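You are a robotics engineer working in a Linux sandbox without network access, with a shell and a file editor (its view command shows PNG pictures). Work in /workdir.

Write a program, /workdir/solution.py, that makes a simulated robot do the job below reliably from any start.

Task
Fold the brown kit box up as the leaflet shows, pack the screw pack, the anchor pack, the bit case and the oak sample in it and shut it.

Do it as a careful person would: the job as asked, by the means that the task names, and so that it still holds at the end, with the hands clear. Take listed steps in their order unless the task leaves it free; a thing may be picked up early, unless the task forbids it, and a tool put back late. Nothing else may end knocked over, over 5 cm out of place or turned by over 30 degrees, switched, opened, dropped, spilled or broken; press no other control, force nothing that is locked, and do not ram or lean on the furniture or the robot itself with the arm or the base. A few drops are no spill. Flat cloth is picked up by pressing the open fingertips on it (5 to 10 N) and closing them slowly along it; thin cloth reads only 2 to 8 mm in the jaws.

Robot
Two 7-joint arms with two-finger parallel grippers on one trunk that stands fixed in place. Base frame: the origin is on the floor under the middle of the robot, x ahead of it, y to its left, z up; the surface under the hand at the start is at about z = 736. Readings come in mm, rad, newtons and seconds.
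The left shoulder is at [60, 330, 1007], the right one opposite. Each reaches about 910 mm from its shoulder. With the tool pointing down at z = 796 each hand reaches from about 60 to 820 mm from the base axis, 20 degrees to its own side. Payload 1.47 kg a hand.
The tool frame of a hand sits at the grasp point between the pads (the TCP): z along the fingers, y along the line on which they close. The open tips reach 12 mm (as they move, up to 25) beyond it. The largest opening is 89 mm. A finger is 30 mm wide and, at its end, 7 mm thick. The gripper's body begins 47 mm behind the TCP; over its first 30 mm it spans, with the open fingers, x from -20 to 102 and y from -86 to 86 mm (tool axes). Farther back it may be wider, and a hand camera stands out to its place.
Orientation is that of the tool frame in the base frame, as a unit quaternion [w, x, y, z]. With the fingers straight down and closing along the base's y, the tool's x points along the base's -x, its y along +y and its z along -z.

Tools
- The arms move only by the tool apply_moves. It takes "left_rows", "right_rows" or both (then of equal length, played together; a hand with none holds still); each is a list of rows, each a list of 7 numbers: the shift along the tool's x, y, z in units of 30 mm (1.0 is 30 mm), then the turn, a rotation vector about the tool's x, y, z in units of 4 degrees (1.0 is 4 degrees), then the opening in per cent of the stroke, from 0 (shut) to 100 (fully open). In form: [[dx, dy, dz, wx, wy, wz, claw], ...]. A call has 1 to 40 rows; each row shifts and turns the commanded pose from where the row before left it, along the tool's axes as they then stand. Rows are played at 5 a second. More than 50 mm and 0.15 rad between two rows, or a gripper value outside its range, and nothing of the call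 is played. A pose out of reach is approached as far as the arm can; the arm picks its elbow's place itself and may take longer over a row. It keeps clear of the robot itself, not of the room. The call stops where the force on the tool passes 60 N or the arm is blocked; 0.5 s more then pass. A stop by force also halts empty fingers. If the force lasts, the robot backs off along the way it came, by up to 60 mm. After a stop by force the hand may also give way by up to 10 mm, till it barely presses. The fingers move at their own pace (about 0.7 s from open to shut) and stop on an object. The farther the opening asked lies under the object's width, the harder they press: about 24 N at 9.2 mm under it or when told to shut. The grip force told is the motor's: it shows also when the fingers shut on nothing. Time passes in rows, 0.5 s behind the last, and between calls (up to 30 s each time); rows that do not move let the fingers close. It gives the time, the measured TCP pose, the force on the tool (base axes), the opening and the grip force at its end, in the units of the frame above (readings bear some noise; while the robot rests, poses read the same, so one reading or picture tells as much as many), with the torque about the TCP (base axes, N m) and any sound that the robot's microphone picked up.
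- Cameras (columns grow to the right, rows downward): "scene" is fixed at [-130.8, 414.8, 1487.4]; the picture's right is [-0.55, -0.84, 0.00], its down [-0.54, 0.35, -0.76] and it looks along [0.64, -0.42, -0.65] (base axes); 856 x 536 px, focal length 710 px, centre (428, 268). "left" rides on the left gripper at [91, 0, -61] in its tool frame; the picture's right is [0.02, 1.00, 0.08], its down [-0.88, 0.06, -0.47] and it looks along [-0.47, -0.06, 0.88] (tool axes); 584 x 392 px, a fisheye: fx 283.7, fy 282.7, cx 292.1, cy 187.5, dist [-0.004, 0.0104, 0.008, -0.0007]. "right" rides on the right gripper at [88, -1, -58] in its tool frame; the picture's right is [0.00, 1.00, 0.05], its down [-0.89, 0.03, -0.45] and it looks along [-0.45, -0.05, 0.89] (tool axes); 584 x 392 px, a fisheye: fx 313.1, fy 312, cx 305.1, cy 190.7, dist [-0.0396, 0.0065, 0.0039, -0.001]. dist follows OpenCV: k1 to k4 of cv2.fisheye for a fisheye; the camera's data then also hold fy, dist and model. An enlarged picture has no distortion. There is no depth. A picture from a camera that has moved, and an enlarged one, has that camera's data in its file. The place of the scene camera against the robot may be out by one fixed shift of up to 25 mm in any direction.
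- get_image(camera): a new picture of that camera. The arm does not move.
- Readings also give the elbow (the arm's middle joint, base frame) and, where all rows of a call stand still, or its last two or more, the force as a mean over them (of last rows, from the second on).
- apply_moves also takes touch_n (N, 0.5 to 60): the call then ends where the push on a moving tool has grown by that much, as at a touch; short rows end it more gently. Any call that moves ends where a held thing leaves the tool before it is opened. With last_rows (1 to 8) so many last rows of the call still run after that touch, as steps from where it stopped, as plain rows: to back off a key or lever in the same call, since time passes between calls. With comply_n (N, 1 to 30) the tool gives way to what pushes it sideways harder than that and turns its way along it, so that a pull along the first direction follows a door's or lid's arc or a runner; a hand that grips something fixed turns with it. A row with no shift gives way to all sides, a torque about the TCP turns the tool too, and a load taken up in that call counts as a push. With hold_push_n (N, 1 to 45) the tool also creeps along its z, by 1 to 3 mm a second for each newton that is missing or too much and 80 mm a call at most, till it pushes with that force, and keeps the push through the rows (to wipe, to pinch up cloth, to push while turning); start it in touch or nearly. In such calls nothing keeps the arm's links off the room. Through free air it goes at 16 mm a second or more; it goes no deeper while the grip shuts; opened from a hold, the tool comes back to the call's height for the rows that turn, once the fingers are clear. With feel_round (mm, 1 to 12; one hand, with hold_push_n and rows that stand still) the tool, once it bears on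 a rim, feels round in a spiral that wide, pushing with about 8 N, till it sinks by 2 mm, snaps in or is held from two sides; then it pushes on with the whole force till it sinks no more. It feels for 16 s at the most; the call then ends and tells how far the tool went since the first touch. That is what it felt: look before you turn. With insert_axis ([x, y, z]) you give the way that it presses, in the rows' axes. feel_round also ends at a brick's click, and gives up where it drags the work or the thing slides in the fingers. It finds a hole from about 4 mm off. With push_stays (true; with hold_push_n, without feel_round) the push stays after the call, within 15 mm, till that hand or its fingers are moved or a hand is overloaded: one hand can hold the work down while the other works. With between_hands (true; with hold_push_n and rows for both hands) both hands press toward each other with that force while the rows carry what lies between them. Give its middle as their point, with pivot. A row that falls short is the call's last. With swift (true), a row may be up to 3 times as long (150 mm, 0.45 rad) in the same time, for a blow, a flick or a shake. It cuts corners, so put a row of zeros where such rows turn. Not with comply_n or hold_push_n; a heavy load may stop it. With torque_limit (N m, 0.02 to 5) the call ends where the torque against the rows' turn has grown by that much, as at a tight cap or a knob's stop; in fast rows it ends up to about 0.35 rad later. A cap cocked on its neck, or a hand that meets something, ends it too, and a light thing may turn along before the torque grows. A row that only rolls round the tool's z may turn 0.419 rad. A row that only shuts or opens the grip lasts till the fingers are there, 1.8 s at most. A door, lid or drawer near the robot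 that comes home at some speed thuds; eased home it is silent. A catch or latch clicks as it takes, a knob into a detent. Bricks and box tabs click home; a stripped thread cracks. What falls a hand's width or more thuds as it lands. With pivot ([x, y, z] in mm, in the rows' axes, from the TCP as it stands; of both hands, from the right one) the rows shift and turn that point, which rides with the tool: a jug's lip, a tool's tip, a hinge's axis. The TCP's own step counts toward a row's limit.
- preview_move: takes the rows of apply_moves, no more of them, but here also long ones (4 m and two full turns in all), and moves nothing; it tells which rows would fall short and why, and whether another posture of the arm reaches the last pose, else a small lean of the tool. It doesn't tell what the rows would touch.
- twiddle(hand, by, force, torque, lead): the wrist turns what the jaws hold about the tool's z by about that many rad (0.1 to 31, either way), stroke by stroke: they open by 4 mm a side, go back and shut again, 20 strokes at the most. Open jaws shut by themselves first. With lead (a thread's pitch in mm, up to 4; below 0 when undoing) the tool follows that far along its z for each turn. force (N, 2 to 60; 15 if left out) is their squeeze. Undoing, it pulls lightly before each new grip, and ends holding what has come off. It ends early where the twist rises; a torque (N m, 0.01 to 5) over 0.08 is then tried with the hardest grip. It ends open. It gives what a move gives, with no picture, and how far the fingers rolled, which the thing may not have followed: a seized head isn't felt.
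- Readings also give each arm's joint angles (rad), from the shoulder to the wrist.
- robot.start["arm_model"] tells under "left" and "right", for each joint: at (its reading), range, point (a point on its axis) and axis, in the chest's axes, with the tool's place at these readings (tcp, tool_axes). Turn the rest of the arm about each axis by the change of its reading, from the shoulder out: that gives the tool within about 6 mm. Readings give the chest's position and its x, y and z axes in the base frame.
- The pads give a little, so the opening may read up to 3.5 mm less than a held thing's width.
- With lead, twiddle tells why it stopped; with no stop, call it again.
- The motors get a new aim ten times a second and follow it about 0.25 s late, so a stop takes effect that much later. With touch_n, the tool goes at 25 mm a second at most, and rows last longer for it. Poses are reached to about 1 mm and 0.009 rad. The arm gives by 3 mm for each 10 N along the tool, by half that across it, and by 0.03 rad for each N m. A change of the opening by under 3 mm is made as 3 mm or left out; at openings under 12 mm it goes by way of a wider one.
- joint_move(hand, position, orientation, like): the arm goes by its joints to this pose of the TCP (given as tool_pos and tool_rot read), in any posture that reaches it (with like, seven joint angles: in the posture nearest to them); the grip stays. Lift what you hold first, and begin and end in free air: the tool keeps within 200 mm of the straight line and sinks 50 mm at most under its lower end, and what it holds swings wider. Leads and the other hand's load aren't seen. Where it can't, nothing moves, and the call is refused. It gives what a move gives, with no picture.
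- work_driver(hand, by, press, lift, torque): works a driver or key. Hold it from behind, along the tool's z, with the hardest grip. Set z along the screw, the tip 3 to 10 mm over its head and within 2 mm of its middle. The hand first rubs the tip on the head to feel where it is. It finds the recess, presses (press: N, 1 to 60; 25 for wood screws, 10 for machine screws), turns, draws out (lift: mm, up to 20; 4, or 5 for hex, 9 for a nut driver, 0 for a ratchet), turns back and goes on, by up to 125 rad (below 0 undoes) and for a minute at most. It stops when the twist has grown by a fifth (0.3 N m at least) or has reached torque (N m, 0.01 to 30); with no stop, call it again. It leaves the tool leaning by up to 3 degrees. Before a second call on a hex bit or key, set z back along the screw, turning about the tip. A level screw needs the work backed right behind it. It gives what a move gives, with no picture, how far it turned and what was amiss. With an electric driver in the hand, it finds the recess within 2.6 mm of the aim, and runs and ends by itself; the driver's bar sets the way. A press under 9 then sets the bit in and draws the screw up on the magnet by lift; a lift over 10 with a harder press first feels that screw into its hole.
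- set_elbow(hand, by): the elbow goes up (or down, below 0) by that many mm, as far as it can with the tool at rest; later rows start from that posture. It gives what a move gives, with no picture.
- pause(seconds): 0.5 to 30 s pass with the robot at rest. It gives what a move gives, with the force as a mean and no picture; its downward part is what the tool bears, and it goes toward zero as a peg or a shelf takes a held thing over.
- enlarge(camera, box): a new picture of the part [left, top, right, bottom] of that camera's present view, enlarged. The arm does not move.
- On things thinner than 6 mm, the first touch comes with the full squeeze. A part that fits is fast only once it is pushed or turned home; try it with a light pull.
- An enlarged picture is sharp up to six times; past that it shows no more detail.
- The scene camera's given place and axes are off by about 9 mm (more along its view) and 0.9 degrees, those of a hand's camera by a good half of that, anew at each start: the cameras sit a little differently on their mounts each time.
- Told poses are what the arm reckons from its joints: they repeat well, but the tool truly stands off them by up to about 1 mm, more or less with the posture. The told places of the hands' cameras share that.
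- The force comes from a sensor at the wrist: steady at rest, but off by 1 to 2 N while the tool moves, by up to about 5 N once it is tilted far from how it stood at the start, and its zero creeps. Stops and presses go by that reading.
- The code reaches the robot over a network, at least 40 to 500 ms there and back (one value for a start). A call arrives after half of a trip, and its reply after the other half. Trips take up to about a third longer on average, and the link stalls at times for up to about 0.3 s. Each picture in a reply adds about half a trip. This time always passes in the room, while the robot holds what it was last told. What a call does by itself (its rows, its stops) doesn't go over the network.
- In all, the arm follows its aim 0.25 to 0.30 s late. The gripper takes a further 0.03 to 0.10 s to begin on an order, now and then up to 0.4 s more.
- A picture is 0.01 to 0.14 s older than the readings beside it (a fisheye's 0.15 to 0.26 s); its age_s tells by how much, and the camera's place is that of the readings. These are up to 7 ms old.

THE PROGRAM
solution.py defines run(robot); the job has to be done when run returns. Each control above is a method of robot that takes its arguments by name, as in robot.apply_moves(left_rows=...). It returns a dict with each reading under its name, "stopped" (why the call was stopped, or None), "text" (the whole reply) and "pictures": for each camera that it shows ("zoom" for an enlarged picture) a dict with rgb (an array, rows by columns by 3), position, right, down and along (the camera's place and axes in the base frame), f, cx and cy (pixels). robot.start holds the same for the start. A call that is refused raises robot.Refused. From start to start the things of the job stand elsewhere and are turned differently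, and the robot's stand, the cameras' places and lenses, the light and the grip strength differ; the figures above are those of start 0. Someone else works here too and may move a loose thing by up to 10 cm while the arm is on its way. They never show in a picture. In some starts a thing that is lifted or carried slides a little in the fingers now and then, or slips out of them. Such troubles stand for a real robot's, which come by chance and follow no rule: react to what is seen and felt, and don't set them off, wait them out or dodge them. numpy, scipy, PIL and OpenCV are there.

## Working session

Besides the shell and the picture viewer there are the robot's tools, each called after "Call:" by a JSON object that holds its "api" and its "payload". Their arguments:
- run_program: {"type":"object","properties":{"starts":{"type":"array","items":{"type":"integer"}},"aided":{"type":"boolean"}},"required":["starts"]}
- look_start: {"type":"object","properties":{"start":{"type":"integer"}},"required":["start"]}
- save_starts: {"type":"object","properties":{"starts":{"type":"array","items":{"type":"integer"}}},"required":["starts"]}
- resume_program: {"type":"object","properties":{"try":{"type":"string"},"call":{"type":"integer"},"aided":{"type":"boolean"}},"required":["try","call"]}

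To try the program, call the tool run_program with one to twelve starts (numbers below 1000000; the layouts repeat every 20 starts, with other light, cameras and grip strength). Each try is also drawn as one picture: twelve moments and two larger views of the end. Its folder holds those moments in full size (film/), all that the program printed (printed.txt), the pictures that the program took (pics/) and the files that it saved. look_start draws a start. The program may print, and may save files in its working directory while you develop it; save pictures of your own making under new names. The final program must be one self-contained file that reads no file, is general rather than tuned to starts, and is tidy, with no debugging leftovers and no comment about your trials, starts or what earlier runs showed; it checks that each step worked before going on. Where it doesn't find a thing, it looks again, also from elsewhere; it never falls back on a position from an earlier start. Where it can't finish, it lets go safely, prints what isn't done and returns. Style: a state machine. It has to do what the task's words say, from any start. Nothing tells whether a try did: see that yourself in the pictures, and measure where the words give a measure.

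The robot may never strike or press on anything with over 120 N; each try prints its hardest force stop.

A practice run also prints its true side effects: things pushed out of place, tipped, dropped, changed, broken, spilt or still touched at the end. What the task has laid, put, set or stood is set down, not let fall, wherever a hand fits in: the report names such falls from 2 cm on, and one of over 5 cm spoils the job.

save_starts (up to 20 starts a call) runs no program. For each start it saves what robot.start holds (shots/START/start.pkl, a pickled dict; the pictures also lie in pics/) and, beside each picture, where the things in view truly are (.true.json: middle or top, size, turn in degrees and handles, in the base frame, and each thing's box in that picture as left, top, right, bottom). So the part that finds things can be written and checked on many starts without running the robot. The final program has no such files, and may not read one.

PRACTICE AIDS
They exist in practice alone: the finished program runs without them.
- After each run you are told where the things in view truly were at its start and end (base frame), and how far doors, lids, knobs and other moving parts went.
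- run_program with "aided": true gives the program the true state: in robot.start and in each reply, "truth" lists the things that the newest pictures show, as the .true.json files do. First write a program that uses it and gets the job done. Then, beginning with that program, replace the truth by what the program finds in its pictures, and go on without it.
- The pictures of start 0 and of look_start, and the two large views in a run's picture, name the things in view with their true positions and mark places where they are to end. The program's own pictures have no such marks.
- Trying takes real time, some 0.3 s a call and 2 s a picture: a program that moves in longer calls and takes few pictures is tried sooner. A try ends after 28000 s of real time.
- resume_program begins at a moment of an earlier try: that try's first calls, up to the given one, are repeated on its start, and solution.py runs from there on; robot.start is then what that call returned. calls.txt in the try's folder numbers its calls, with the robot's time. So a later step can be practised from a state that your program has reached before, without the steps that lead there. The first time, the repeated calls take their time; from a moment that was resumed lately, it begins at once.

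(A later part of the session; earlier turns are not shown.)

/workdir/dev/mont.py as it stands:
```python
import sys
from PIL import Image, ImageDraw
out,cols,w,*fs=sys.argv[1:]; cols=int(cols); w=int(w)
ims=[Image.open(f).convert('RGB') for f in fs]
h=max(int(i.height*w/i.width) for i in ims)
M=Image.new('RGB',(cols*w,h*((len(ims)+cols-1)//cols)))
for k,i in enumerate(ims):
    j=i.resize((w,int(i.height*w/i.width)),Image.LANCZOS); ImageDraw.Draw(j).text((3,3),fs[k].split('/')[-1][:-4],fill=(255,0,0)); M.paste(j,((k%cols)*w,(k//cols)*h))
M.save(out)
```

Call:
{"api": "run_program", "payload": {"starts": [320,321,322,323,324,325,326,327,328,329]}}

```text
start 320: the program ran to its end; ended at 840 s after 415 calls; force stops 0; side effects: none; picture: runs/077_start320/film.png
truly, at the start (base frame, mm): brown kit box middle [477.0, 32.0, 738.0], turned 141.0 degrees; screw pack middle [778.0, -273.0, 745.0], turned 60.0 degrees; brown kit box inside top [476.0, 31.0, 739.0], turned 141.0 degrees; anchor pack middle [453.0, 421.0, 746.0], turned -161.0 degrees; bit case middle [549.0, 312.0, 746.0], turned 163.0 degrees; oak sample middle [589.0, -275.0, 745.0], turned -9.0 degrees; brown kit box left back ear middle [513.0, -133.0, 738.0], turned to 0.0 degrees (shut 90.0, open 0.0); brown kit box left lid wing middle [439.0, -208.0, 738.0], turned to 0.0 degrees (shut 90.0, open 0.0); brown kit box back wall middle [410.0, -50.0, 738.0], turned to -0.0 degrees (shut 90.0, open 0.0); brown kit box lid middle [346.0, -127.0, 738.0], turned to -0.0 degrees (shut 90.0, open 0.0); brown kit box left side middle [580.0, -52.0, 738.0], turned to 0.0 degrees (shut 90.0, open 0.0); brown kit box lid flap middle [285.0, -202.0, 738.0], turned to 0.0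 degrees (shut 90.0, open 0.0); brown kit box right front ear middle [442.0, 198.0, 738.0], turned to -0.0 degrees (shut 90.0, open 0.0); brown kit box right lid wing middle [249.0, -52.0, 738.0], turned to 0.0 degrees (shut 90.0, open 0.0); brown kit box right back ear middle [308.0, 36.0, 738.0], turned to 0.0 degrees (shut 90.0, open 0.0); brown kit box right side middle [374.0, 117.0, 738.0], turned to 0.0 degrees (shut 90.0, open 0.0)
truly, at the end (base frame, mm): brown kit box wall top middle [454.0, 141.0, 791.0], turned to 90.0 degrees (shut 90.0, open 0.0); brown kit box front wall middle [454.0, 145.0, 765.0], turned to 89.5 degrees (shut 90.0, open 0.0); brown kit box back wall middle [454.0, -14.0, 765.0], turned to 88.9 degrees (shut 90.0, open 0.0); brown kit box inner wall middle [454.0, 137.0, 765.0], turned to 89.2 degrees (shut 90.0, open 0.0); brown kit box lid flap middle [454.0, 133.0, 768.0], turned to 88.3 degrees (shut 90.0, open 0.0); brown kit box lid middle [454.0, 59.0, 791.0], turned to 91.7 degrees (shut 90.0, open 0.0); brown kit box left side middle [560.0, 65.0, 765.0], turned to 89.3 degrees (shut 90.0, open 0.0); brown kit box right side middle [347.0, 66.0, 765.0], turned to 89.3 degrees (shut 90.0, open 0.0)
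truly, parts that move: brown kit box left back ear turns from 90 (shut) to 0 (open) degrees: 0 at the start, -0.9 to 156.7 on the way, 89.5 at the end; brown kit box left lid wing turns from 90 (shut) to 0 (open) degrees: 0 at the start, 0 to 172 on the way, 94.7 at the end; brown kit box back wall turns from 90 (shut) to 0 (open) degrees: -0 at the start, -0 to 90.5 on the way, 88.9 at the end; brown kit box lid turns from 90 (shut) to 0 (open) degrees: -0 at the start, -0.7 to 91.7 on the way, 91.7 at the end; brown kit box left side turns from 90 (shut) to 0 (open) degrees: 0 at the start, 0 to 134.6 on the way, 89.3 at the end; brown kit box lid flap turns from 90 (shut) to 0 (open) degrees: 0 at the start, -1.1 to 107.3 on the way, 88.3 at the end; brown kit box right front ear turns from 90 (shut) to 0 (open) degrees: -0 at the start, -1.1 to 152.4 on the way, 89.6 at the end; brown kit box right lid wing turns from 90 (shut) to 0 (open) degrees: 0 at the start, -1.6 to 171.4 on the way, 94.3 at the end

start 321: the program ran to its end; ended at 790 s after 408 calls; force stops 0; side effects: none; picture: runs/077_start321/film.png
truly, at the start (base frame, mm): brown kit box middle [535.0, 29.0, 737.0], turned -168.0 degrees; screw pack middle [786.0, 353.0, 745.0], turned 152.0 degrees; brown kit box inside top [535.0, 28.0, 738.0], turned -168.0 degrees; anchor pack middle [709.0, -367.0, 744.0], turned 114.0 degrees; bit case middle [467.0, 385.0, 744.0], turned 109.0 degrees; oak sample middle [549.0, -371.0, 744.0], turned -49.0 degrees; brown kit box inner wall middle [501.0, 189.0, 737.0], turned to -0.0 degrees (shut 90.0, open 0.0); brown kit box wall top middle [507.0, 161.0, 737.0], turned to -0.0 degrees (shut 90.0, open 0.0); brown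 kit box right lid wing middle [457.0, -199.0, 737.0], turned to 0.0 degrees (shut 90.0, open 0.0); brown kit box front wall middle [513.0, 132.0, 737.0], turned to -0.0 degrees (shut 90.0, open 0.0); brown kit box right back ear middle [425.0, -100.0, 737.0], turned to 0.0 degrees (shut 90.0, open 0.0); brown kit box right front ear middle [383.0, 106.0, 737.0], turned to -0.0 degrees (shut 90.0, open 0.0); brown kit box lid middle [576.0, -171.0, 737.0], turned to 0.0 degrees (shut 90.0, open 0.0); brown kit box back wall middle [556.0, -74.0, 737.0], turned to -0.0 degrees (shut 90.0, open 0.0); brown kit box left front ear middle [643.0, 160.0, 737.0], turned to -0.0 degrees (shut 90.0, open 0.0); brown kit box right side middle [404.0, 2.0, 737.0], turned to 0.0 degrees (shut 90.0, open 0.0)
truly, at the end (base frame, mm): brown kit box wall top middle [512.0, 188.0, 789.0], turned to 87.6 degrees (shut 90.0, open 0.0); brown kit box front wall middle [512.0, 191.0, 763.0], turned to 89.4 degrees (shut 90.0, open 0.0); brown kit box back wall middle [513.0, 32.0, 763.0], turned to 88.0 degrees (shut 90.0, open 0.0); brown kit box inner wall middle [512.0, 184.0, 764.0], turned to 91.6 degrees (shut 90.0, open 0.0); brown kit box lid flap middle [512.0, 180.0, 765.0], turned to 86.9 degrees (shut 90.0, open 0.0); brown kit box lid middle [513.0, 105.0, 788.0], turned to 92.9 degrees (shut 90.0, open 0.0); brown kit box right lid wing middle [411.0, 107.0, 768.0], turned to 93.6 degrees (shut 90.0, open 0.0); brown kit box left side middle [620.0, 113.0, 763.0], turned to 89.4 degrees (shut 90.0, open 0.0); brown kit box right side middle [405.0, 111.0, 763.0], turned to 89.4 degrees (shut 90.0, open 0.0); leaflet middle [856.0, -70.0, 868.0], turned -92.0 degrees
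truly, parts that move: brown kit box inner wall turns from 90 (shut) to 0 (open) degrees: -0 at the start, -1 to 109.6 on the way, 91.6 at the end; brown kit box wall top turns from 90 (shut) to 0 (open) degrees: -0 at the start, -1.4 to 98.2 on the way, 87.6 at the end; brown kit box right lid wing turns from 90 (shut) to 0 (open) degrees: 0 at the start, -0.9 to 170.9 on the way, 93.6 at the end; brown kit box front wall turns from 90 (shut) to 0 (open) degrees: -0 at the start, -0 to 90.5 on the way, 89.4 at the end; brown kit box right back ear turns from 90 (shut) to 0 (open) degrees: 0 at the start, -0.1 to 156.8 on the way, 89.5 at the end; brown kit box right front ear turns from 90 (shut) to 0 (open) degrees: -0 at the start, -0.1 to 151.6 on the way, 89.6 at the end; brown kit box lid turns from 90 (shut) to 0 (open) degrees: 0 at the start, -0.6 to 92.9 on the way, 92.9 at the end; brown kit box back wall turns from 90 (shut) to 0 (open) degrees: -0 at the start, -0 to 90.5 on the way, 88 at the end

start 322: the program ran to its end; ended at 756 s after 398 calls; force stops 0; side effects: none; picture: runs/077_start322/film.png
truly, at the start (base frame, mm): brown kit box middle [498.0, 156.0, 748.0], turned -167.0 degrees; screw pack middle [618.0, -263.0, 756.0], turned -82.0 degrees; brown kit box inside top [498.0, 155.0, 749.0], turned -167.0 degrees; anchor pack middle [641.0, 471.0, 756.0], turned -150.0 degrees; bit case middle [451.0, -201.0, 754.0], turned 8.0 degrees; oak sample middle [553.0, 408.0, 755.0], turned -153.0 degrees; brown kit box right lid wing middle [426.0, -73.0, 748.0], turned to 0.0 degrees (shut 90.0, open 0.0); brown kit box right back ear middle [394.0, 25.0, 748.0], turned to 0.0 degrees (shut 90.0, open 0.0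); brown kit box right front ear middle [345.0, 234.0, 748.0], turned to -0.0 degrees (shut 90.0, open 0.0); brown kit box inner wall middle [463.0, 308.0, 748.0], turned to -0.0 degrees (shut 90.0, open 0.0); brown kit box wall top middle [469.0, 284.0, 748.0], turned to -0.0 degrees (shut 90.0, open 0.0); brown kit box lid middle [544.0, -43.0, 748.0], turned to 0.0 degrees (shut 90.0, open 0.0); brown kit box front wall middle [474.0, 259.0, 748.0], turned to -0.0 degrees (shut 90.0, open 0.0); brown kit box back wall middle [521.0, 54.0, 748.0], turned to -0.0 degrees (shut 90.0, open 0.0); brown kit box right side middle [370.0, 127.0, 748.0], turned to 0.0 degrees (shut 90.0, open 0.0); brown kit box lid flap middle [565.0, -136.0, 748.0], turned to 0.0 degrees (shut 90.0, open 0.0)
truly, at the end (base frame, mm): brown kit box inside top [484.0, 154.0, 749.0], turned -178.0 degrees; brown kit box wall top middle [481.0, 235.0, 792.0], turned to 88.8 degrees (shut 90.0, open 0.0); brown kit box front wall middle [481.0, 239.0, 770.0], turned to 89.3 degrees (shut 90.0, open 0.0); brown kit box back wall middle [487.0, 72.0, 770.0], turned to 87.2 degrees (shut 90.0, open 0.0); brown kit box inner wall middle [481.0, 231.0, 771.0], turned to 90.3 degrees (shut 90.0, open 0.0); brown kit box lid flap middle [481.0, 227.0, 770.0], turned to 85.0 degrees (shut 90.0, open 0.0); brown kit box lid middle [484.0, 149.0, 790.0], turned to 94.5 degrees (shut 90.0, open 0.0); brown kit box right lid wing middle [379.0, 147.0, 773.0], turned to 88.0 degrees (shut 90.0, open 0.0); brown kit box left side middle [593.0, 160.0, 770.0], turned to 89.4 degrees (shut 90.0, open 0.0); brown kit box right side middle [375.0, 152.0, 770.0], turned to 89.4 degrees (shut 90.0, open 0.0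); leaflet middle [864.0, 50.0, 879.0], turned -104.0 degrees
truly, parts that move: brown kit box right lid wing turns from 90 (shut) to 0 (open) degrees: 0 at the start, -0.2 to 164.2 on the way, 88 at the end; brown kit box right back ear turns from 90 (shut) to 0 (open) degrees: 0 at the start, -0.1 to 157.5 on the way, 89.3 at the end; brown kit box right front ear turns from 90 (shut) to 0 (open) degrees: -0 at the start, -0 to 151.5 on the way, 89.6 at the end; brown kit box inner wall turns from 90 (shut) to 0 (open) degrees: -0 at the start, -2 to 108.7 on the way, 90.3 at the end; brown kit box wall top turns from 90 (shut) to 0 (open) degrees: -0 at the start, -0.9 to 98.2 on the way, 88.8 at the end; brown kit box lid turns from 90 (shut) to 0 (open) degrees: 0 at the start, -0.6 to 94.5 on the way, 94.5 at the end; brown kit box front wall turns from 90 (shut) to 0 (open) degrees: -0 at the start, -0 to 91.4 on the way, 89.3 at the end; brown kit box back wall turns from 90 (shut) to 0 (open) degrees: -0 at the start, -0 to 90.6 on the way, 87.2 at the end

start 323: the program ran to its end; ended at 748 s after 430 calls; force stops 0; side effects: none; picture: runs/077_start323/film.png
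truly, at the start (base frame, mm): brown kit box middle [485.0, 91.0, 748.0], turned -168.0 degrees; screw pack middle [857.0, -294.0, 755.0], turned 70.0 degrees; brown kit box inside top [486.0, 90.0, 749.0], turned -168.0 degrees; anchor pack middle [483.0, 365.0, 756.0], turned -35.0 degrees; bit case middle [580.0, -437.0, 754.0], turned -143.0 degrees; oak sample middle [514.0, 511.0, 755.0], turned 24.0 degrees; brown kit box inner wall middle [453.0, 246.0, 748.0], turned to 0.0 degrees (shut 90.0, open 0.0); brown kit box wall top middle [458.0, 221.0, 748.0], turned to -0.0 degrees (shut 90.0, open 0.0); brown kit box front wall middle [463.0, 196.0, 748.0], turned to -0.0 degrees (shut 90.0, open 0.0); brown kit box left front ear middle [586.0, 226.0, 748.0], turned to -0.0 degrees (shut 90.0, open 0.0); brown kit box right front ear middle [339.0, 173.0, 748.0], turned to -0.0 degrees (shut 90.0, open 0.0); brown kit box right lid wing middle [415.0, -139.0, 748.0], turned to 0.0 degrees (shut 90.0, open 0.0); brown kit box lid middle [529.0, -112.0, 748.0], turned to 0.0 degrees (shut 90.0, open 0.0); brown kit box left side middle [609.0, 118.0, 748.0], turned to 0.0 degrees (shut 90.0, open 0.0); brown kit box lid flap middle [549.0, -207.0, 748.0], turned to 0.0 degrees (shut 90.0, open 0.0); brown kit box right back ear middle [384.0, -39.0, 748.0], turned to 0.0 degrees (shut 90.0, open 0.0)
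truly, at the end (base frame, mm): brown kit box inside top [537.0, 99.0, 749.0], turned -179.0 degrees; brown kit box wall top middle [536.0, 182.0, 792.0], turned to 89.4 degrees (shut 90.0, open 0.0); brown kit box front wall middle [536.0, 185.0, 770.0], turned to 89.3 degrees (shut 90.0, open 0.0); brown kit box back wall middle [538.0, 16.0, 770.0], turned to 87.3 degrees (shut 90.0, open 0.0); brown kit box inner wall middle [536.0, 178.0, 771.0], turned to 89.7 degrees (shut 90.0, open 0.0); brown kit box lid flap middle [536.0, 174.0, 769.0], turned to 85.0 degrees (shut 90.0, open 0.0); brown kit box lid middle [537.0, 94.0, 790.0], turned to 94.6 degrees (shut 90.0, open 0.0); brown kit box right lid wing middle [437.0, 95.0, 773.0], turned to 88.2 degrees (shut 90.0, open 0.0); brown kit box right side middle [433.0, 99.0, 770.0], turned to 89.5 degrees (shut 90.0, open 0.0); brown kit box left side middle [641.0, 102.0, 770.0], turned to 89.5 degrees (shut 90.0, open 0.0); leaflet middle [851.0, 103.0, 879.0], turned -96.0 degrees
truly, parts that move: brown kit box inner wall turns from 90 (shut) to 0 (open) degrees: 0 at the start, -0.7 to 100.1 on the way, 89.7 at the end; brown kit box wall top turns from 90 (shut) to 0 (open) degrees: -0 at the start, -1.1 to 98.3 on the way, 89.4 at the end; brown kit box front wall turns from 90 (shut) to 0 (open) degrees: -0 at the start, -0 to 90.6 on the way, 89.3 at the end; brown kit box left front ear turns from 90 (shut) to 0 (open) degrees: -0 at the start, -0.4 to 150.7 on the way, 89.6 at the end; brown kit box right front ear turns from 90 (shut) to 0 (open) degrees: -0 at the start, -0 to 152.4 on the way, 89.6 at the end; brown kit box right lid wing turns from 90 (shut) to 0 (open) degrees: 0 at the start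, -0.4 to 163.4 on the way, 88.2 at the end; brown kit box lid turns from 90 (shut) to 0 (open) degrees: 0 at the start, -0.7 to 94.6 on the way, 94.6 at the end; brown kit box left side turns from 90 (shut) to 0 (open) degrees: 0 at the start, 0 to 134.2 on the way, 89.5 at the end

start 324: the program ran to its end; ended at 838 s after 447 calls; force stops 0; side effects: none; picture: runs/077_start324/film.png
truly, at the start (base frame, mm): brown kit box middle [631.0, -71.0, 748.0], turned 3.0 degrees; screw pack middle [603.0, -355.0, 756.0], turned -3.0 degrees; brown kit box inside top [631.0, -70.0, 749.0], turned 3.0 degrees; anchor pack middle [503.0, -345.0, 756.0], turned 78.0 degrees; bit case middle [512.0, 363.0, 755.0], turned 66.0 degrees; oak sample middle [887.0, 219.0, 755.0], turned 4.0 degrees; brown kit box left lid wing middle [509.0, 120.0, 748.0], turned to 0.0 degrees (shut 90.0, open 0.0); brown kit box left front ear middle [512.0, -177.0, 748.0], turned to -0.0 degrees (shut 90.0, open 0.0); brown kit box left back ear middle [503.0, 22.0, 748.0], turned to 0.0 degrees (shut 90.0, open 0.0); brown kit box left side middle [508.0, -77.0, 748.0], turned to 0.0 degrees (shut 90.0, open 0.0); brown kit box lid middle [622.0, 122.0, 748.0], turned to 0.0 degrees (shut 90.0, open 0.0); brown kit box wall top middle [637.0, -198.0, 748.0], turned to -0.0 degrees (shut 90.0, open 0.0); brown kit box inner wall middle [638.0, -226.0, 748.0], turned to -0.0 degrees (shut 90.0, open 0.0); brown kit box front wall middle [636.0, -170.0, 748.0], turned to -0.0 degrees (shut 90.0, open 0.0); brown kit box lid flap middle [618.0, 211.0, 748.0], turned to 0.0 degrees (shut 90.0, open 0.0); brown kit box back wall middle [627.0, 28.0, 748.0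], turned to -0.0 degrees (shut 90.0, open 0.0)
truly, at the end (base frame, mm): brown kit box wall top middle [513.0, -160.0, 797.0], turned to 88.6 degrees (shut 90.0, open 0.0); brown kit box front wall middle [513.0, -164.0, 773.0], turned to 89.4 degrees (shut 90.0, open 0.0); brown kit box back wall middle [514.0, -13.0, 773.0], turned to 87.4 degrees (shut 90.0, open 0.0); brown kit box inner wall middle [513.0, -157.0, 773.0], turned to 90.5 degrees (shut 90.0, open 0.0); brown kit box lid flap middle [513.0, -152.0, 777.0], turned to 87.0 degrees (shut 90.0, open 0.0); brown kit box lid middle [513.0, -82.0, 797.0], turned to 92.7 degrees (shut 90.0, open 0.0); brown kit box right lid wing middle [608.0, -85.0, 778.0], turned to 90.8 degrees (shut 90.0, open 0.0); brown kit box left lid wing middle [420.0, -85.0, 778.0], turned to 91.6 degrees (shut 90.0, open 0.0); brown kit box right side middle [613.0, -89.0, 773.0], turned to 89.2 degrees (shut 90.0, open 0.0); brown kit box left side middle [414.0, -89.0, 773.0], turned to 89.2 degrees (shut 90.0, open 0.0)
truly, parts that move: brown kit box left lid wing turns from 90 (shut) to 0 (open) degrees: 0 at the start, -0.6 to 168.6 on the way, 91.6 at the end; brown kit box left front ear turns from 90 (shut) to 0 (open) degrees: -0 at the start, -0.7 to 153.4 on the way, 89.6 at the end; brown kit box left back ear turns from 90 (shut) to 0 (open) degrees: 0 at the start, -0.7 to 157 on the way, 89.5 at the end; brown kit box left side turns from 90 (shut) to 0 (open) degrees: 0 at the start, 0 to 134.5 on the way, 89.2 at the end; brown kit box lid turns from 90 (shut) to 0 (open) degrees: 0 at the start, -0.4 to 92.7 on the way, 92.7 at the end; brown kit box wall top turns from 90 (shut) to 0 (open) degrees: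 -0 at the start, -0.6 to 98.3 on the way, 88.6 at the end; brown kit box inner wall turns from 90 (shut) to 0 (open) degrees: -0 at the start, -1.4 to 109.2 on the way, 90.5 at the end; brown kit box front wall turns from 90 (shut) to 0 (open) degrees: -0 at the start, -0 to 90.5 on the way, 89.4 at the end

start 325: the program ran to its end; ended at 756 s after 390 calls; force stops 0; side effects: none; picture: runs/077_start325/film.png
truly, at the start (base frame, mm): brown kit box middle [469.0, -77.0, 743.0], turned 25.0 degrees; screw pack middle [498.0, -368.0, 751.0], turned -87.0 degrees; brown kit box inside top [468.0, -76.0, 744.0], turned 25.0 degrees; anchor pack middle [392.0, 409.0, 750.0], turned -83.0 degrees; bit case middle [636.0, -404.0, 749.0], turned -64.0 degrees; oak sample middle [581.0, 394.0, 750.0], turned -132.0 degrees; brown kit box left front ear middle [394.0, -232.0, 743.0], turned to -0.0 degrees (shut 90.0, open 0.0); brown kit box left side middle [348.0, -133.0, 743.0], turned to 0.0 degrees (shut 90.0, open 0.0); brown kit box front wall middle [513.0, -173.0, 743.0], turned to -0.0 degrees (shut 90.0, open 0.0); brown kit box wall top middle [525.0, -198.0, 743.0], turned to -0.0 degrees (shut 90.0, open 0.0); brown kit box inner wall middle [536.0, -222.0, 743.0], turned to -0.0 degrees (shut 90.0, open 0.0); brown kit box right lid wing middle [493.0, 163.0, 743.0], turned to 0.0 degrees (shut 90.0, open 0.0); brown kit box lid middle [383.0, 109.0, 743.0], turned to -0.0 degrees (shut 90.0, open 0.0); brown kit box back wall middle [425.0, 18.0, 743.0], turned to -0.0 degrees (shut 90.0, open 0.0); brown kit box right back ear middle [546.0, 74.0, 743.0], turned to 0.0 degrees (shut 90.0, open 0.0); brown kit box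 lid flap middle [342.0, 196.0, 743.0], turned to 0.0 degrees (shut 90.0, open 0.0)
truly, at the end (base frame, mm): brown kit box middle [447.0, -87.0, 743.0], turned 0.0 degrees; brown kit box wall top middle [447.0, -165.0, 791.0], turned to 89.2 degrees (shut 90.0, open 0.0); brown kit box front wall middle [447.0, -169.0, 767.0], turned to 89.4 degrees (shut 90.0, open 0.0); brown kit box back wall middle [446.0, -5.0, 767.0], turned to 87.4 degrees (shut 90.0, open 0.0); brown kit box inner wall middle [447.0, -162.0, 767.0], turned to 89.9 degrees (shut 90.0, open 0.0); brown kit box lid flap middle [447.0, -157.0, 769.0], turned to 86.4 degrees (shut 90.0, open 0.0); brown kit box lid middle [447.0, -80.0, 790.0], turned to 93.2 degrees (shut 90.0, open 0.0); brown kit box left lid wing middle [343.0, -84.0, 772.0], turned to 91.9 degrees (shut 90.0, open 0.0); brown kit box right lid wing middle [551.0, -82.0, 772.0], turned to 90.1 degrees (shut 90.0, open 0.0); brown kit box right side middle [556.0, -87.0, 767.0], turned to 89.3 degrees (shut 90.0, open 0.0); brown kit box left side middle [337.0, -88.0, 767.0], turned to 89.3 degrees (shut 90.0, open 0.0)
truly, parts that move: brown kit box left front ear turns from 90 (shut) to 0 (open) degrees: -0 at the start, -0 to 153 on the way, 89.6 at the end; brown kit box left side turns from 90 (shut) to 0 (open) degrees: 0 at the start, 0 to 133.7 on the way, 89.3 at the end; brown kit box front wall turns from 90 (shut) to 0 (open) degrees: -0 at the start, -0 to 90.6 on the way, 89.4 at the end; brown kit box wall top turns from 90 (shut) to 0 (open) degrees: -0 at the start, -1 to 98.4 on the way, 89.2 at the end; brown kit box inner wall turns from 90 (shut) to 0 (open) degrees: -0 at the start, -0.7 to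 110.8 on the way, 89.9 at the end; brown kit box right lid wing turns from 90 (shut) to 0 (open) degrees: 0 at the start, 0 to 165.7 on the way, 90.1 at the end; brown kit box lid turns from 90 (shut) to 0 (open) degrees: -0 at the start, -0.6 to 93.2 on the way, 93.2 at the end; brown kit box back wall turns from 90 (shut) to 0 (open) degrees: -0 at the start, -0 to 90.5 on the way, 87.4 at the end

start 326: the program ran to its end; ended at 947 s after 481 calls; force stops 0; side effects: none; picture: runs/077_start326/film.png
truly, at the start (base frame, mm): brown kit box middle [442.0, 105.0, 751.0], turned 156.0 degrees; screw pack middle [453.0, -406.0, 758.0], turned 65.0 degrees; brown kit box inside top [441.0, 104.0, 753.0], turned 156.0 degrees; anchor pack middle [479.0, 351.0, 759.0], turned -14.0 degrees; bit case middle [378.0, -266.0, 759.0], turned 27.0 degrees; oak sample middle [591.0, 391.0, 759.0], turned -157.0 degrees; brown kit box front wall middle [482.0, 194.0, 751.0], turned to -0.0 degrees (shut 90.0, open 0.0); brown kit box wall top middle [493.0, 219.0, 751.0], turned to -0.0 degrees (shut 90.0, open 0.0); brown kit box right front ear middle [360.0, 253.0, 751.0], turned to -0.0 degrees (shut 90.0, open 0.0); brown kit box inner wall middle [504.0, 243.0, 751.0], turned to -0.0 degrees (shut 90.0, open 0.0); brown kit box left lid wing middle [476.0, -122.0, 751.0], turned to 0.0 degrees (shut 90.0, open 0.0); brown kit box right side middle [318.0, 161.0, 751.0], turned to 0.0 degrees (shut 90.0, open 0.0); brown kit box lid middle [363.0, -68.0, 751.0], turned to -0.0 degrees (shut 90.0, open 0.0); brown kit box left back ear middle [525.0, -39.0, 751.0], turned to 0.0 degrees (shut 90.0, open 0.0); brown kit box lid flap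 middle [327.0, -148.0, 751.0], turned to 0.0 degrees (shut 90.0, open 0.0); brown kit box back wall middle [401.0, 16.0, 751.0], turned to -0.0 degrees (shut 90.0, open 0.0)
truly, at the end (base frame, mm): brown kit box wall top middle [428.0, 156.0, 800.0], turned to 87.7 degrees (shut 90.0, open 0.0); brown kit box front wall middle [428.0, 159.0, 776.0], turned to 89.4 degrees (shut 90.0, open 0.0); brown kit box back wall middle [431.0, 11.0, 775.0], turned to 87.4 degrees (shut 90.0, open 0.0); brown kit box inner wall middle [428.0, 152.0, 776.0], turned to 91.4 degrees (shut 90.0, open 0.0); brown kit box lid flap middle [428.0, 148.0, 777.0], turned to 86.2 degrees (shut 90.0, open 0.0); brown kit box lid middle [430.0, 79.0, 798.0], turned to 93.5 degrees (shut 90.0, open 0.0); brown kit box right lid wing middle [324.0, 79.0, 780.0], turned to 94.6 degrees (shut 90.0, open 0.0); brown kit box right side middle [318.0, 83.0, 775.0], turned to 89.3 degrees (shut 90.0, open 0.0); brown kit box left side middle [541.0, 88.0, 775.0], turned to 89.3 degrees (shut 90.0, open 0.0)
truly, parts that move: brown kit box front wall turns from 90 (shut) to 0 (open) degrees: -0 at the start, -0 to 90.5 on the way, 89.4 at the end; brown kit box wall top turns from 90 (shut) to 0 (open) degrees: -0 at the start, -1 to 98.5 on the way, 87.7 at the end; brown kit box right front ear turns from 90 (shut) to 0 (open) degrees: -0 at the start, -0.6 to 151.7 on the way, 89.6 at the end; brown kit box inner wall turns from 90 (shut) to 0 (open) degrees: -0 at the start, -0.7 to 109.2 on the way, 91.4 at the end; brown kit box left lid wing turns from 90 (shut) to 0 (open) degrees: 0 at the start, 0 to 168.7 on the way, 92.3 at the end; brown kit box right side turns from 90 (shut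) to 0 (open) degrees: 0 at the start, 0 to 134.5 on the way, 89.3 at the end; brown kit box lid turns from 90 (shut) to 0 (open) degrees: -0 at the start, -0.3 to 93.5 on the way, 93.5 at the end; brown kit box left back ear turns from 90 (shut) to 0 (open) degrees: 0 at the start, -0.1 to 156.5 on the way, 89.4 at the end

start 327: the program ran to its end; ended at 710 s after 392 calls; force stops 0; side effects: none; picture: runs/077_start327/film.png
truly, at the start (base frame, mm): brown kit box middle [412.0, 17.0, 749.0], turned -174.0 degrees; screw pack middle [368.0, 461.0, 756.0], turned 68.0 degrees; brown kit box inside top [412.0, 15.0, 751.0], turned -174.0 degrees; anchor pack middle [508.0, -348.0, 757.0], turned 48.0 degrees; bit case middle [779.0, -264.0, 756.0], turned -19.0 degrees; oak sample middle [351.0, 278.0, 757.0], turned 75.0 degrees; brown kit box inner wall middle [397.0, 171.0, 749.0], turned to 0.0 degrees (shut 90.0, open 0.0); brown kit box wall top middle [400.0, 145.0, 749.0], turned to -0.0 degrees (shut 90.0, open 0.0); brown kit box front wall middle [402.0, 119.0, 749.0], turned to -0.0 degrees (shut 90.0, open 0.0); brown kit box left front ear middle [525.0, 134.0, 749.0], turned to -0.0 degrees (shut 90.0, open 0.0); brown kit box back wall middle [422.0, -85.0, 749.0], turned to -0.0 degrees (shut 90.0, open 0.0); brown kit box lid middle [431.0, -181.0, 749.0], turned to 0.0 degrees (shut 90.0, open 0.0); brown kit box left back ear middle [545.0, -72.0, 749.0], turned to 0.0 degrees (shut 90.0, open 0.0); brown kit box left lid wing middle [545.0, -173.0, 749.0], turned to 0.0 degrees (shut 90.0, open 0.0); brown kit box right front ear middle [278.0, 110.0, 749.0], turned to -0.0 degrees (shut 90.0, open 0.0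); brown kit box left side middle [536.0, 29.0, 749.0], turned to 0.0 degrees (shut 90.0, open 0.0)
truly, at the end (base frame, mm): brown kit box wall top middle [430.0, 112.0, 795.0], turned to 87.1 degrees (shut 90.0, open 0.0); brown kit box front wall middle [430.0, 115.0, 772.0], turned to 89.4 degrees (shut 90.0, open 0.0); brown kit box back wall middle [435.0, -44.0, 772.0], turned to 87.3 degrees (shut 90.0, open 0.0); brown kit box inner wall middle [430.0, 108.0, 773.0], turned to 92.0 degrees (shut 90.0, open 0.0); brown kit box lid flap middle [430.0, 104.0, 772.0], turned to 85.4 degrees (shut 90.0, open 0.0); brown kit box lid middle [433.0, 29.0, 793.0], turned to 94.2 degrees (shut 90.0, open 0.0); brown kit box left lid wing middle [530.0, 34.0, 776.0], turned to 88.4 degrees (shut 90.0, open 0.0); brown kit box right side middle [331.0, 32.0, 772.0], turned to 89.6 degrees (shut 90.0, open 0.0); brown kit box left side middle [534.0, 39.0, 772.0], turned to 89.4 degrees (shut 90.0, open 0.0)
truly, parts that move: brown kit box inner wall turns from 90 (shut) to 0 (open) degrees: 0 at the start, -1 to 109.7 on the way, 92 at the end; brown kit box wall top turns from 90 (shut) to 0 (open) degrees: -0 at the start, -1 to 98.4 on the way, 87.1 at the end; brown kit box front wall turns from 90 (shut) to 0 (open) degrees: -0 at the start, -0 to 90.6 on the way, 89.4 at the end; brown kit box left front ear turns from 90 (shut) to 0 (open) degrees: -0 at the start, -0.1 to 150.9 on the way, 89.6 at the end; brown kit box back wall turns from 90 (shut) to 0 (open) degrees: -0 at the start, -0 to 90.6 on the way, 87.3 at the end; brown kit box lid turns from 90 (shut) to 0 (open) degrees: 0 at the start, -0.5 to 94.2 on the way, 94.2 at the end; brown kit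 box left back ear turns from 90 (shut) to 0 (open) degrees: 0 at the start, -0.1 to 157.9 on the way, 89.5 at the end; brown kit box left lid wing turns from 90 (shut) to 0 (open) degrees: 0 at the start, 0 to 164 on the way, 88.4 at the end

start 328: the program ran to its end; ended at 666 s after 384 calls; force stops 0; side effects: none; picture: runs/077_start328/film.png
truly, at the start (base frame, mm): brown kit box middle [464.0, 28.0, 741.0], turned 180.0 degrees; screw pack middle [437.0, 307.0, 749.0], turned 26.0 degrees; brown kit box inside top [464.0, 26.0, 743.0], turned 180.0 degrees; anchor pack middle [544.0, -363.0, 750.0], turned -73.0 degrees; bit case middle [624.0, -342.0, 749.0], turned 81.0 degrees; oak sample middle [663.0, 338.0, 749.0], turned -96.0 degrees; brown kit box lid middle [463.0, -170.0, 741.0], turned to 0.0 degrees (shut 90.0, open 0.0); brown kit box front wall middle [464.0, 129.0, 741.0], turned to -0.0 degrees (shut 90.0, open 0.0); brown kit box wall top middle [464.0, 157.0, 741.0], turned to -0.0 degrees (shut 90.0, open 0.0); brown kit box inner wall middle [464.0, 184.0, 741.0], turned to -0.0 degrees (shut 90.0, open 0.0); brown kit box back wall middle [463.0, -74.0, 741.0], turned to -0.0 degrees (shut 90.0, open 0.0); brown kit box right lid wing middle [342.0, -173.0, 741.0], turned to 0.0 degrees (shut 90.0, open 0.0); brown kit box right front ear middle [332.0, 132.0, 741.0], turned to -0.0 degrees (shut 90.0, open 0.0); brown kit box lid flap middle [463.0, -261.0, 741.0], turned to 0.0 degrees (shut 90.0, open 0.0); brown kit box right back ear middle [332.0, -73.0, 741.0], turned to 0.0 degrees (shut 90.0, open 0.0); brown kit box left lid wing middle [585.0, -173.0, 741.0], turned to 0.0 degrees (shut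 90.0, open 0.0)
truly, at the end (base frame, mm): brown kit box wall top middle [458.0, 145.0, 791.0], turned to 86.7 degrees (shut 90.0, open 0.0); brown kit box front wall middle [458.0, 148.0, 766.0], turned to 89.4 degrees (shut 90.0, open 0.0); brown kit box back wall middle [462.0, -6.0, 766.0], turned to 87.5 degrees (shut 90.0, open 0.0); brown kit box inner wall middle [458.0, 141.0, 767.0], turned to 92.4 degrees (shut 90.0, open 0.0); brown kit box lid flap middle [459.0, 137.0, 767.0], turned to 86.0 degrees (shut 90.0, open 0.0); brown kit box lid middle [460.0, 64.0, 789.0], turned to 93.7 degrees (shut 90.0, open 0.0); brown kit box right lid wing middle [357.0, 65.0, 770.0], turned to 89.0 degrees (shut 90.0, open 0.0); brown kit box right side middle [353.0, 69.0, 766.0], turned to 89.6 degrees (shut 90.0, open 0.0); brown kit box left side middle [567.0, 74.0, 766.0], turned to 89.4 degrees (shut 90.0, open 0.0); leaflet middle [829.0, -150.0, 873.0], turned -97.0 degrees
truly, parts that move: brown kit box lid turns from 90 (shut) to 0 (open) degrees: 0 at the start, -0.5 to 93.7 on the way, 93.7 at the end; brown kit box front wall turns from 90 (shut) to 0 (open) degrees: -0 at the start, -0 to 90.5 on the way, 89.4 at the end; brown kit box wall top turns from 90 (shut) to 0 (open) degrees: -0 at the start, -1.2 to 98.6 on the way, 86.7 at the end; brown kit box inner wall turns from 90 (shut) to 0 (open) degrees: -0 at the start, -0.9 to 109.5 on the way, 92.4 at the end; brown kit box back wall turns from 90 (shut) to 0 (open) degrees: -0 at the start, -0 to 90.6 on the way, 87.5 at the end; brown kit box right lid wing turns from 90 (shut) to 0 (open) degrees: 0 at the start, -0.1 to 171.3 on the way, 89 at the end; brown kit box right front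 ear turns from 90 (shut) to 0 (open) degrees: -0 at the start, -0 to 151.7 on the way, 89.6 at the end; brown kit box lid flap turns from 90 (shut) to 0 (open) degrees: 0 at the start, -1.1 to 102 on the way, 86 at the end

start 329: the program ran to its end; ended at 779 s after 430 calls; force stops 0; side effects: none; picture: runs/077_start329/film.png
truly, at the start (base frame, mm): brown kit box middle [612.0, 43.0, 751.0], turned 171.0 degrees; screw pack middle [568.0, -360.0, 759.0], turned -109.0 degrees; brown kit box inside top [611.0, 41.0, 753.0], turned 171.0 degrees; anchor pack middle [488.0, 306.0, 758.0], turned 123.0 degrees; bit case middle [734.0, -392.0, 758.0], turned -176.0 degrees; oak sample middle [679.0, 296.0, 759.0], turned -111.0 degrees; brown kit box lid flap middle [567.0, -235.0, 751.0], turned to 0.0 degrees (shut 90.0, open 0.0); brown kit box lid middle [581.0, -147.0, 751.0], turned to 0.0 degrees (shut 90.0, open 0.0); brown kit box right lid wing middle [467.0, -131.0, 751.0], turned to 0.0 degrees (shut 90.0, open 0.0); brown kit box back wall middle [596.0, -54.0, 751.0], turned to -0.0 degrees (shut 90.0, open 0.0); brown kit box left lid wing middle [694.0, -168.0, 751.0], turned to 0.0 degrees (shut 90.0, open 0.0); brown kit box right back ear middle [472.0, -34.0, 751.0], turned to 0.0 degrees (shut 90.0, open 0.0); brown kit box left back ear middle [720.0, -74.0, 751.0], turned to 0.0 degrees (shut 90.0, open 0.0); brown kit box right side middle [488.0, 63.0, 751.0], turned to 0.0 degrees (shut 90.0, open 0.0); brown kit box right front ear middle [504.0, 163.0, 751.0], turned to -0.0 degrees (shut 90.0, open 0.0); brown kit box left side middle [735.0, 23.0, 751.0], turned to 0.0 degrees (shut 90.0, open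 0.0)
truly, at the end (base frame, mm): brown kit box wall top middle [529.0, 178.0, 798.0], turned to 88.0 degrees (shut 90.0, open 0.0); brown kit box back wall middle [530.0, 30.0, 775.0], turned to 87.4 degrees (shut 90.0, open 0.0); brown kit box front wall middle [529.0, 182.0, 775.0], turned to 89.4 degrees (shut 90.0, open 0.0); brown kit box inner wall middle [529.0, 175.0, 775.0], turned to 91.1 degrees (shut 90.0, open 0.0); brown kit box lid flap middle [529.0, 170.0, 775.0], turned to 85.2 degrees (shut 90.0, open 0.0); brown kit box lid middle [530.0, 99.0, 796.0], turned to 94.4 degrees (shut 90.0, open 0.0); brown kit box right lid wing middle [431.0, 101.0, 778.0], turned to 87.7 degrees (shut 90.0, open 0.0); brown kit box left side middle [632.0, 107.0, 775.0], turned to 89.5 degrees (shut 90.0, open 0.0); brown kit box right side middle [427.0, 105.0, 775.0], turned to 89.5 degrees (shut 90.0, open 0.0)
truly, parts that move: brown kit box lid flap turns from 90 (shut) to 0 (open) degrees: 0 at the start, -1.3 to 103.3 on the way, 85.2 at the end; brown kit box lid turns from 90 (shut) to 0 (open) degrees: 0 at the start, -0.4 to 94.4 on the way, 94.4 at the end; brown kit box right lid wing turns from 90 (shut) to 0 (open) degrees: 0 at the start, -1.3 to 164.6 on the way, 87.7 at the end; brown kit box back wall turns from 90 (shut) to 0 (open) degrees: -0 at the start, -0 to 90.6 on the way, 87.4 at the end; brown kit box left lid wing turns from 90 (shut) to 0 (open) degrees: 0 at the start, -0.2 to 170.7 on the way, 92.7 at the end; brown kit box right back ear turns from 90 (shut) to 0 (open) degrees: 0 at the start, 0 to 159.3 on the way, 89.5 at the end; brown kit box left back ear turns from 90 (shut) to 0 (open) degrees: 0 at the start, -0.1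 to 157 on the way, 89.4 at the end; brown kit box right side turns from 90 (shut) to 0 (open) degrees: 0 at the start, 0 to 134 on the way, 89.5 at the end
```

```bash
cd /workdir; for d in runs/077_*; do echo "$d [$(cat $d/printed.txt)] $(ls $d/pics | grep png | tail -5 | tr '\n' ' ') thud:$(grep -c thud $d/calls.txt)"; done; tail -3 runs/077_start326/calls.txt | cut -c1-250; ls runs/077_start326
```

```text
runs/077_start320 [] 420_right.png 428_right.png 430_left.png 461_right.png 464_left.png  thud:0
runs/077_start321 [] 416_right.png 424_right.png 426_left.png 454_right.png 457_left.png  thud:0
runs/077_start322 [] 400_right.png 407_right.png 409_left.png 443_right.png 446_left.png  thud:0
runs/077_start323 [] 437_right.png 444_right.png 446_left.png 474_right.png 478_left.png  thud:0
runs/077_start324 [] 456_right.png 466_left.png 468_right.png 495_left.png 498_right.png  thud:0
runs/077_start325 [] 397_right.png 405_left.png 407_right.png 434_left.png 439_right.png  thud:0
runs/077_start326 [] 489_right.png 496_right.png 498_left.png 530_right.png 533_left.png  thud:0
runs/077_start327 [] 397_right.png 404_right.png 407_left.png 436_right.png 439_left.png  thud:0
runs/077_start328 [] 387_right.png 394_right.png 396_left.png 428_right.png 431_left.png  thud:0
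runs/077_start329 [] 438_right.png 445_right.png 448_left.png 476_right.png 480_left.png  thud:0
479 942.9 s apply_moves
480 943.2 s get_image
481 946.9 s apply_moves
calls.txt
film
film.png
pics
printed.txt
solution.py
```

```bash
cd /workdir && python3 dev/mont.py /tmp/m2.png 4 440 $(for d in runs/077_*; do ls $d/pics/*.png | tail -3 | head -1; done)
```

```text
(no output)
```

View /tmp/m2.png

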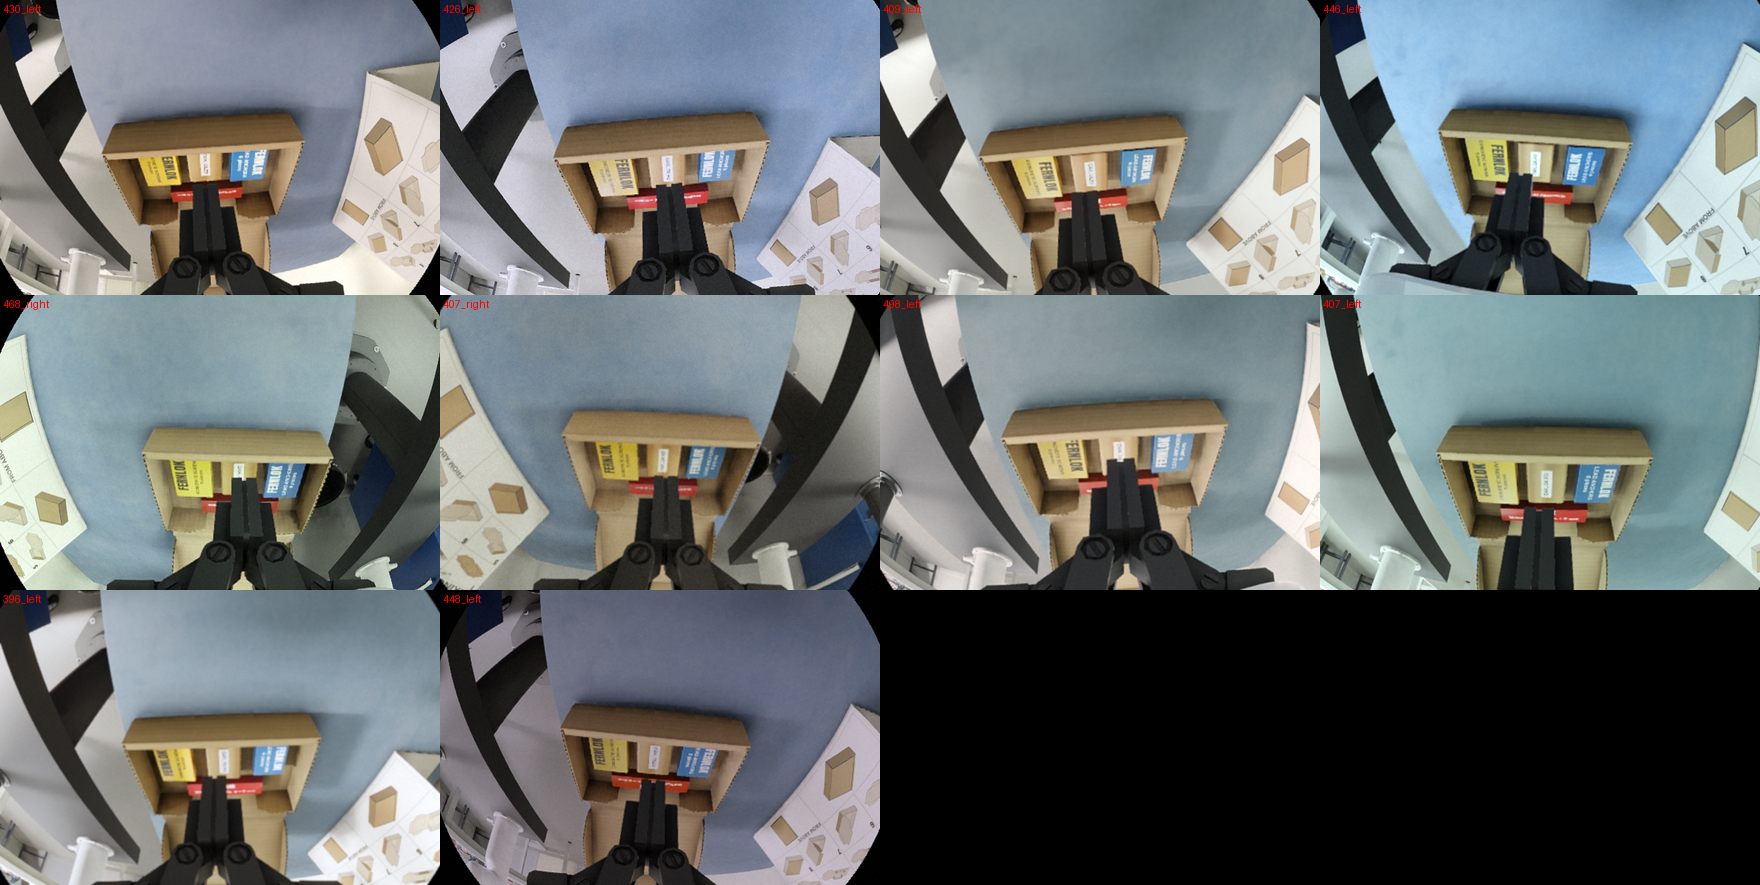

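View /workdir/runs/077_start326/film.png

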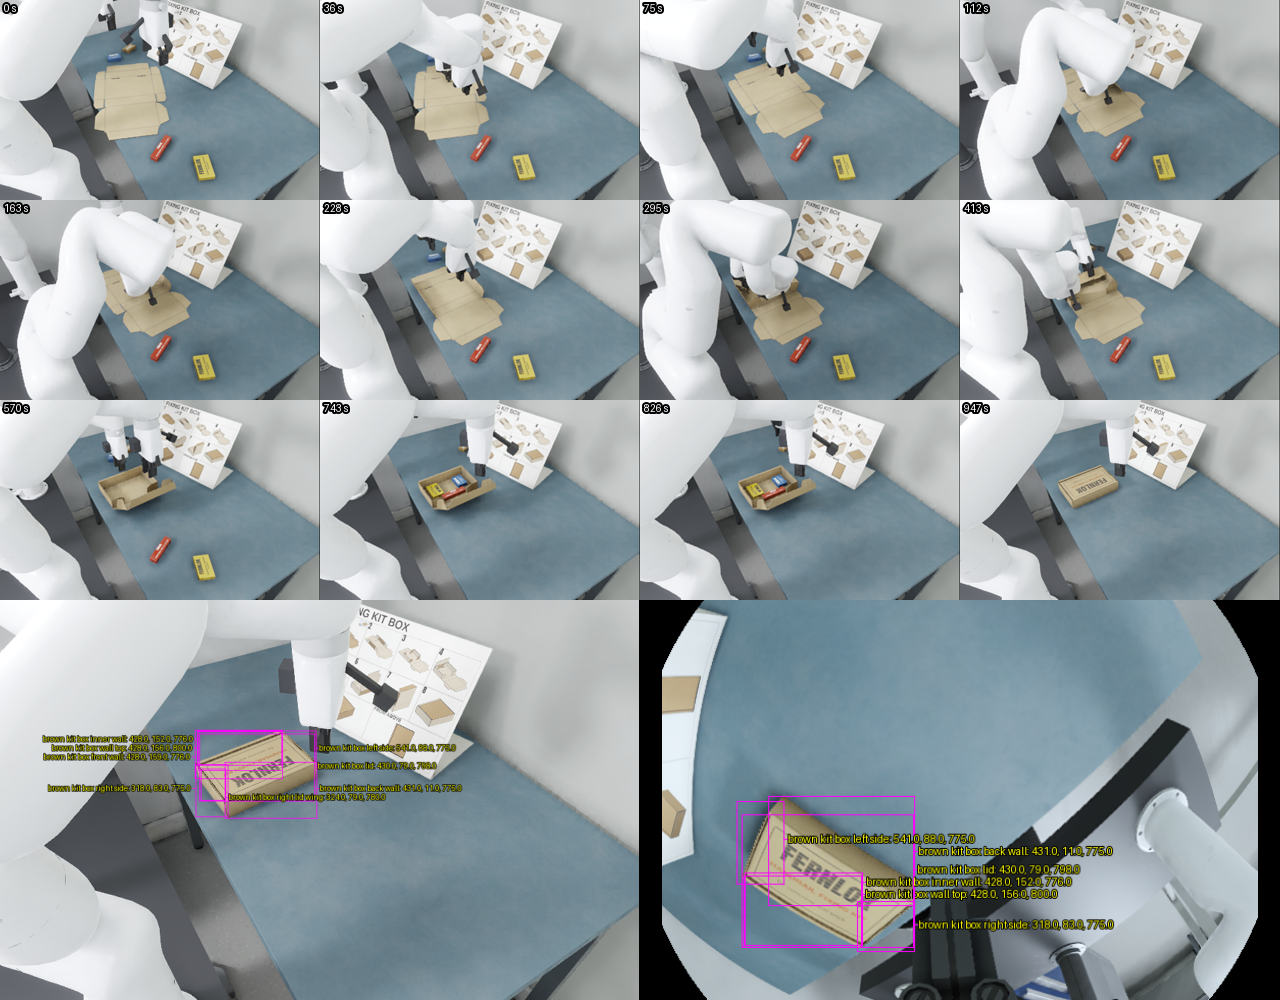

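```bash
cd /workdir; python3 dev/mont.py /tmp/m3.png 7 250 $(ls runs/077_start326/pics/*.png | tail -38 | head -35); head -c 600 runs/077_start326/printed.txt; sed -n '400,403p' runs/077_start326/calls.txt
```

```text
400 808.3 s get_image
401 810.7 s apply_moves
402 811.0 s get_image
403 813.1 s apply_moves
```

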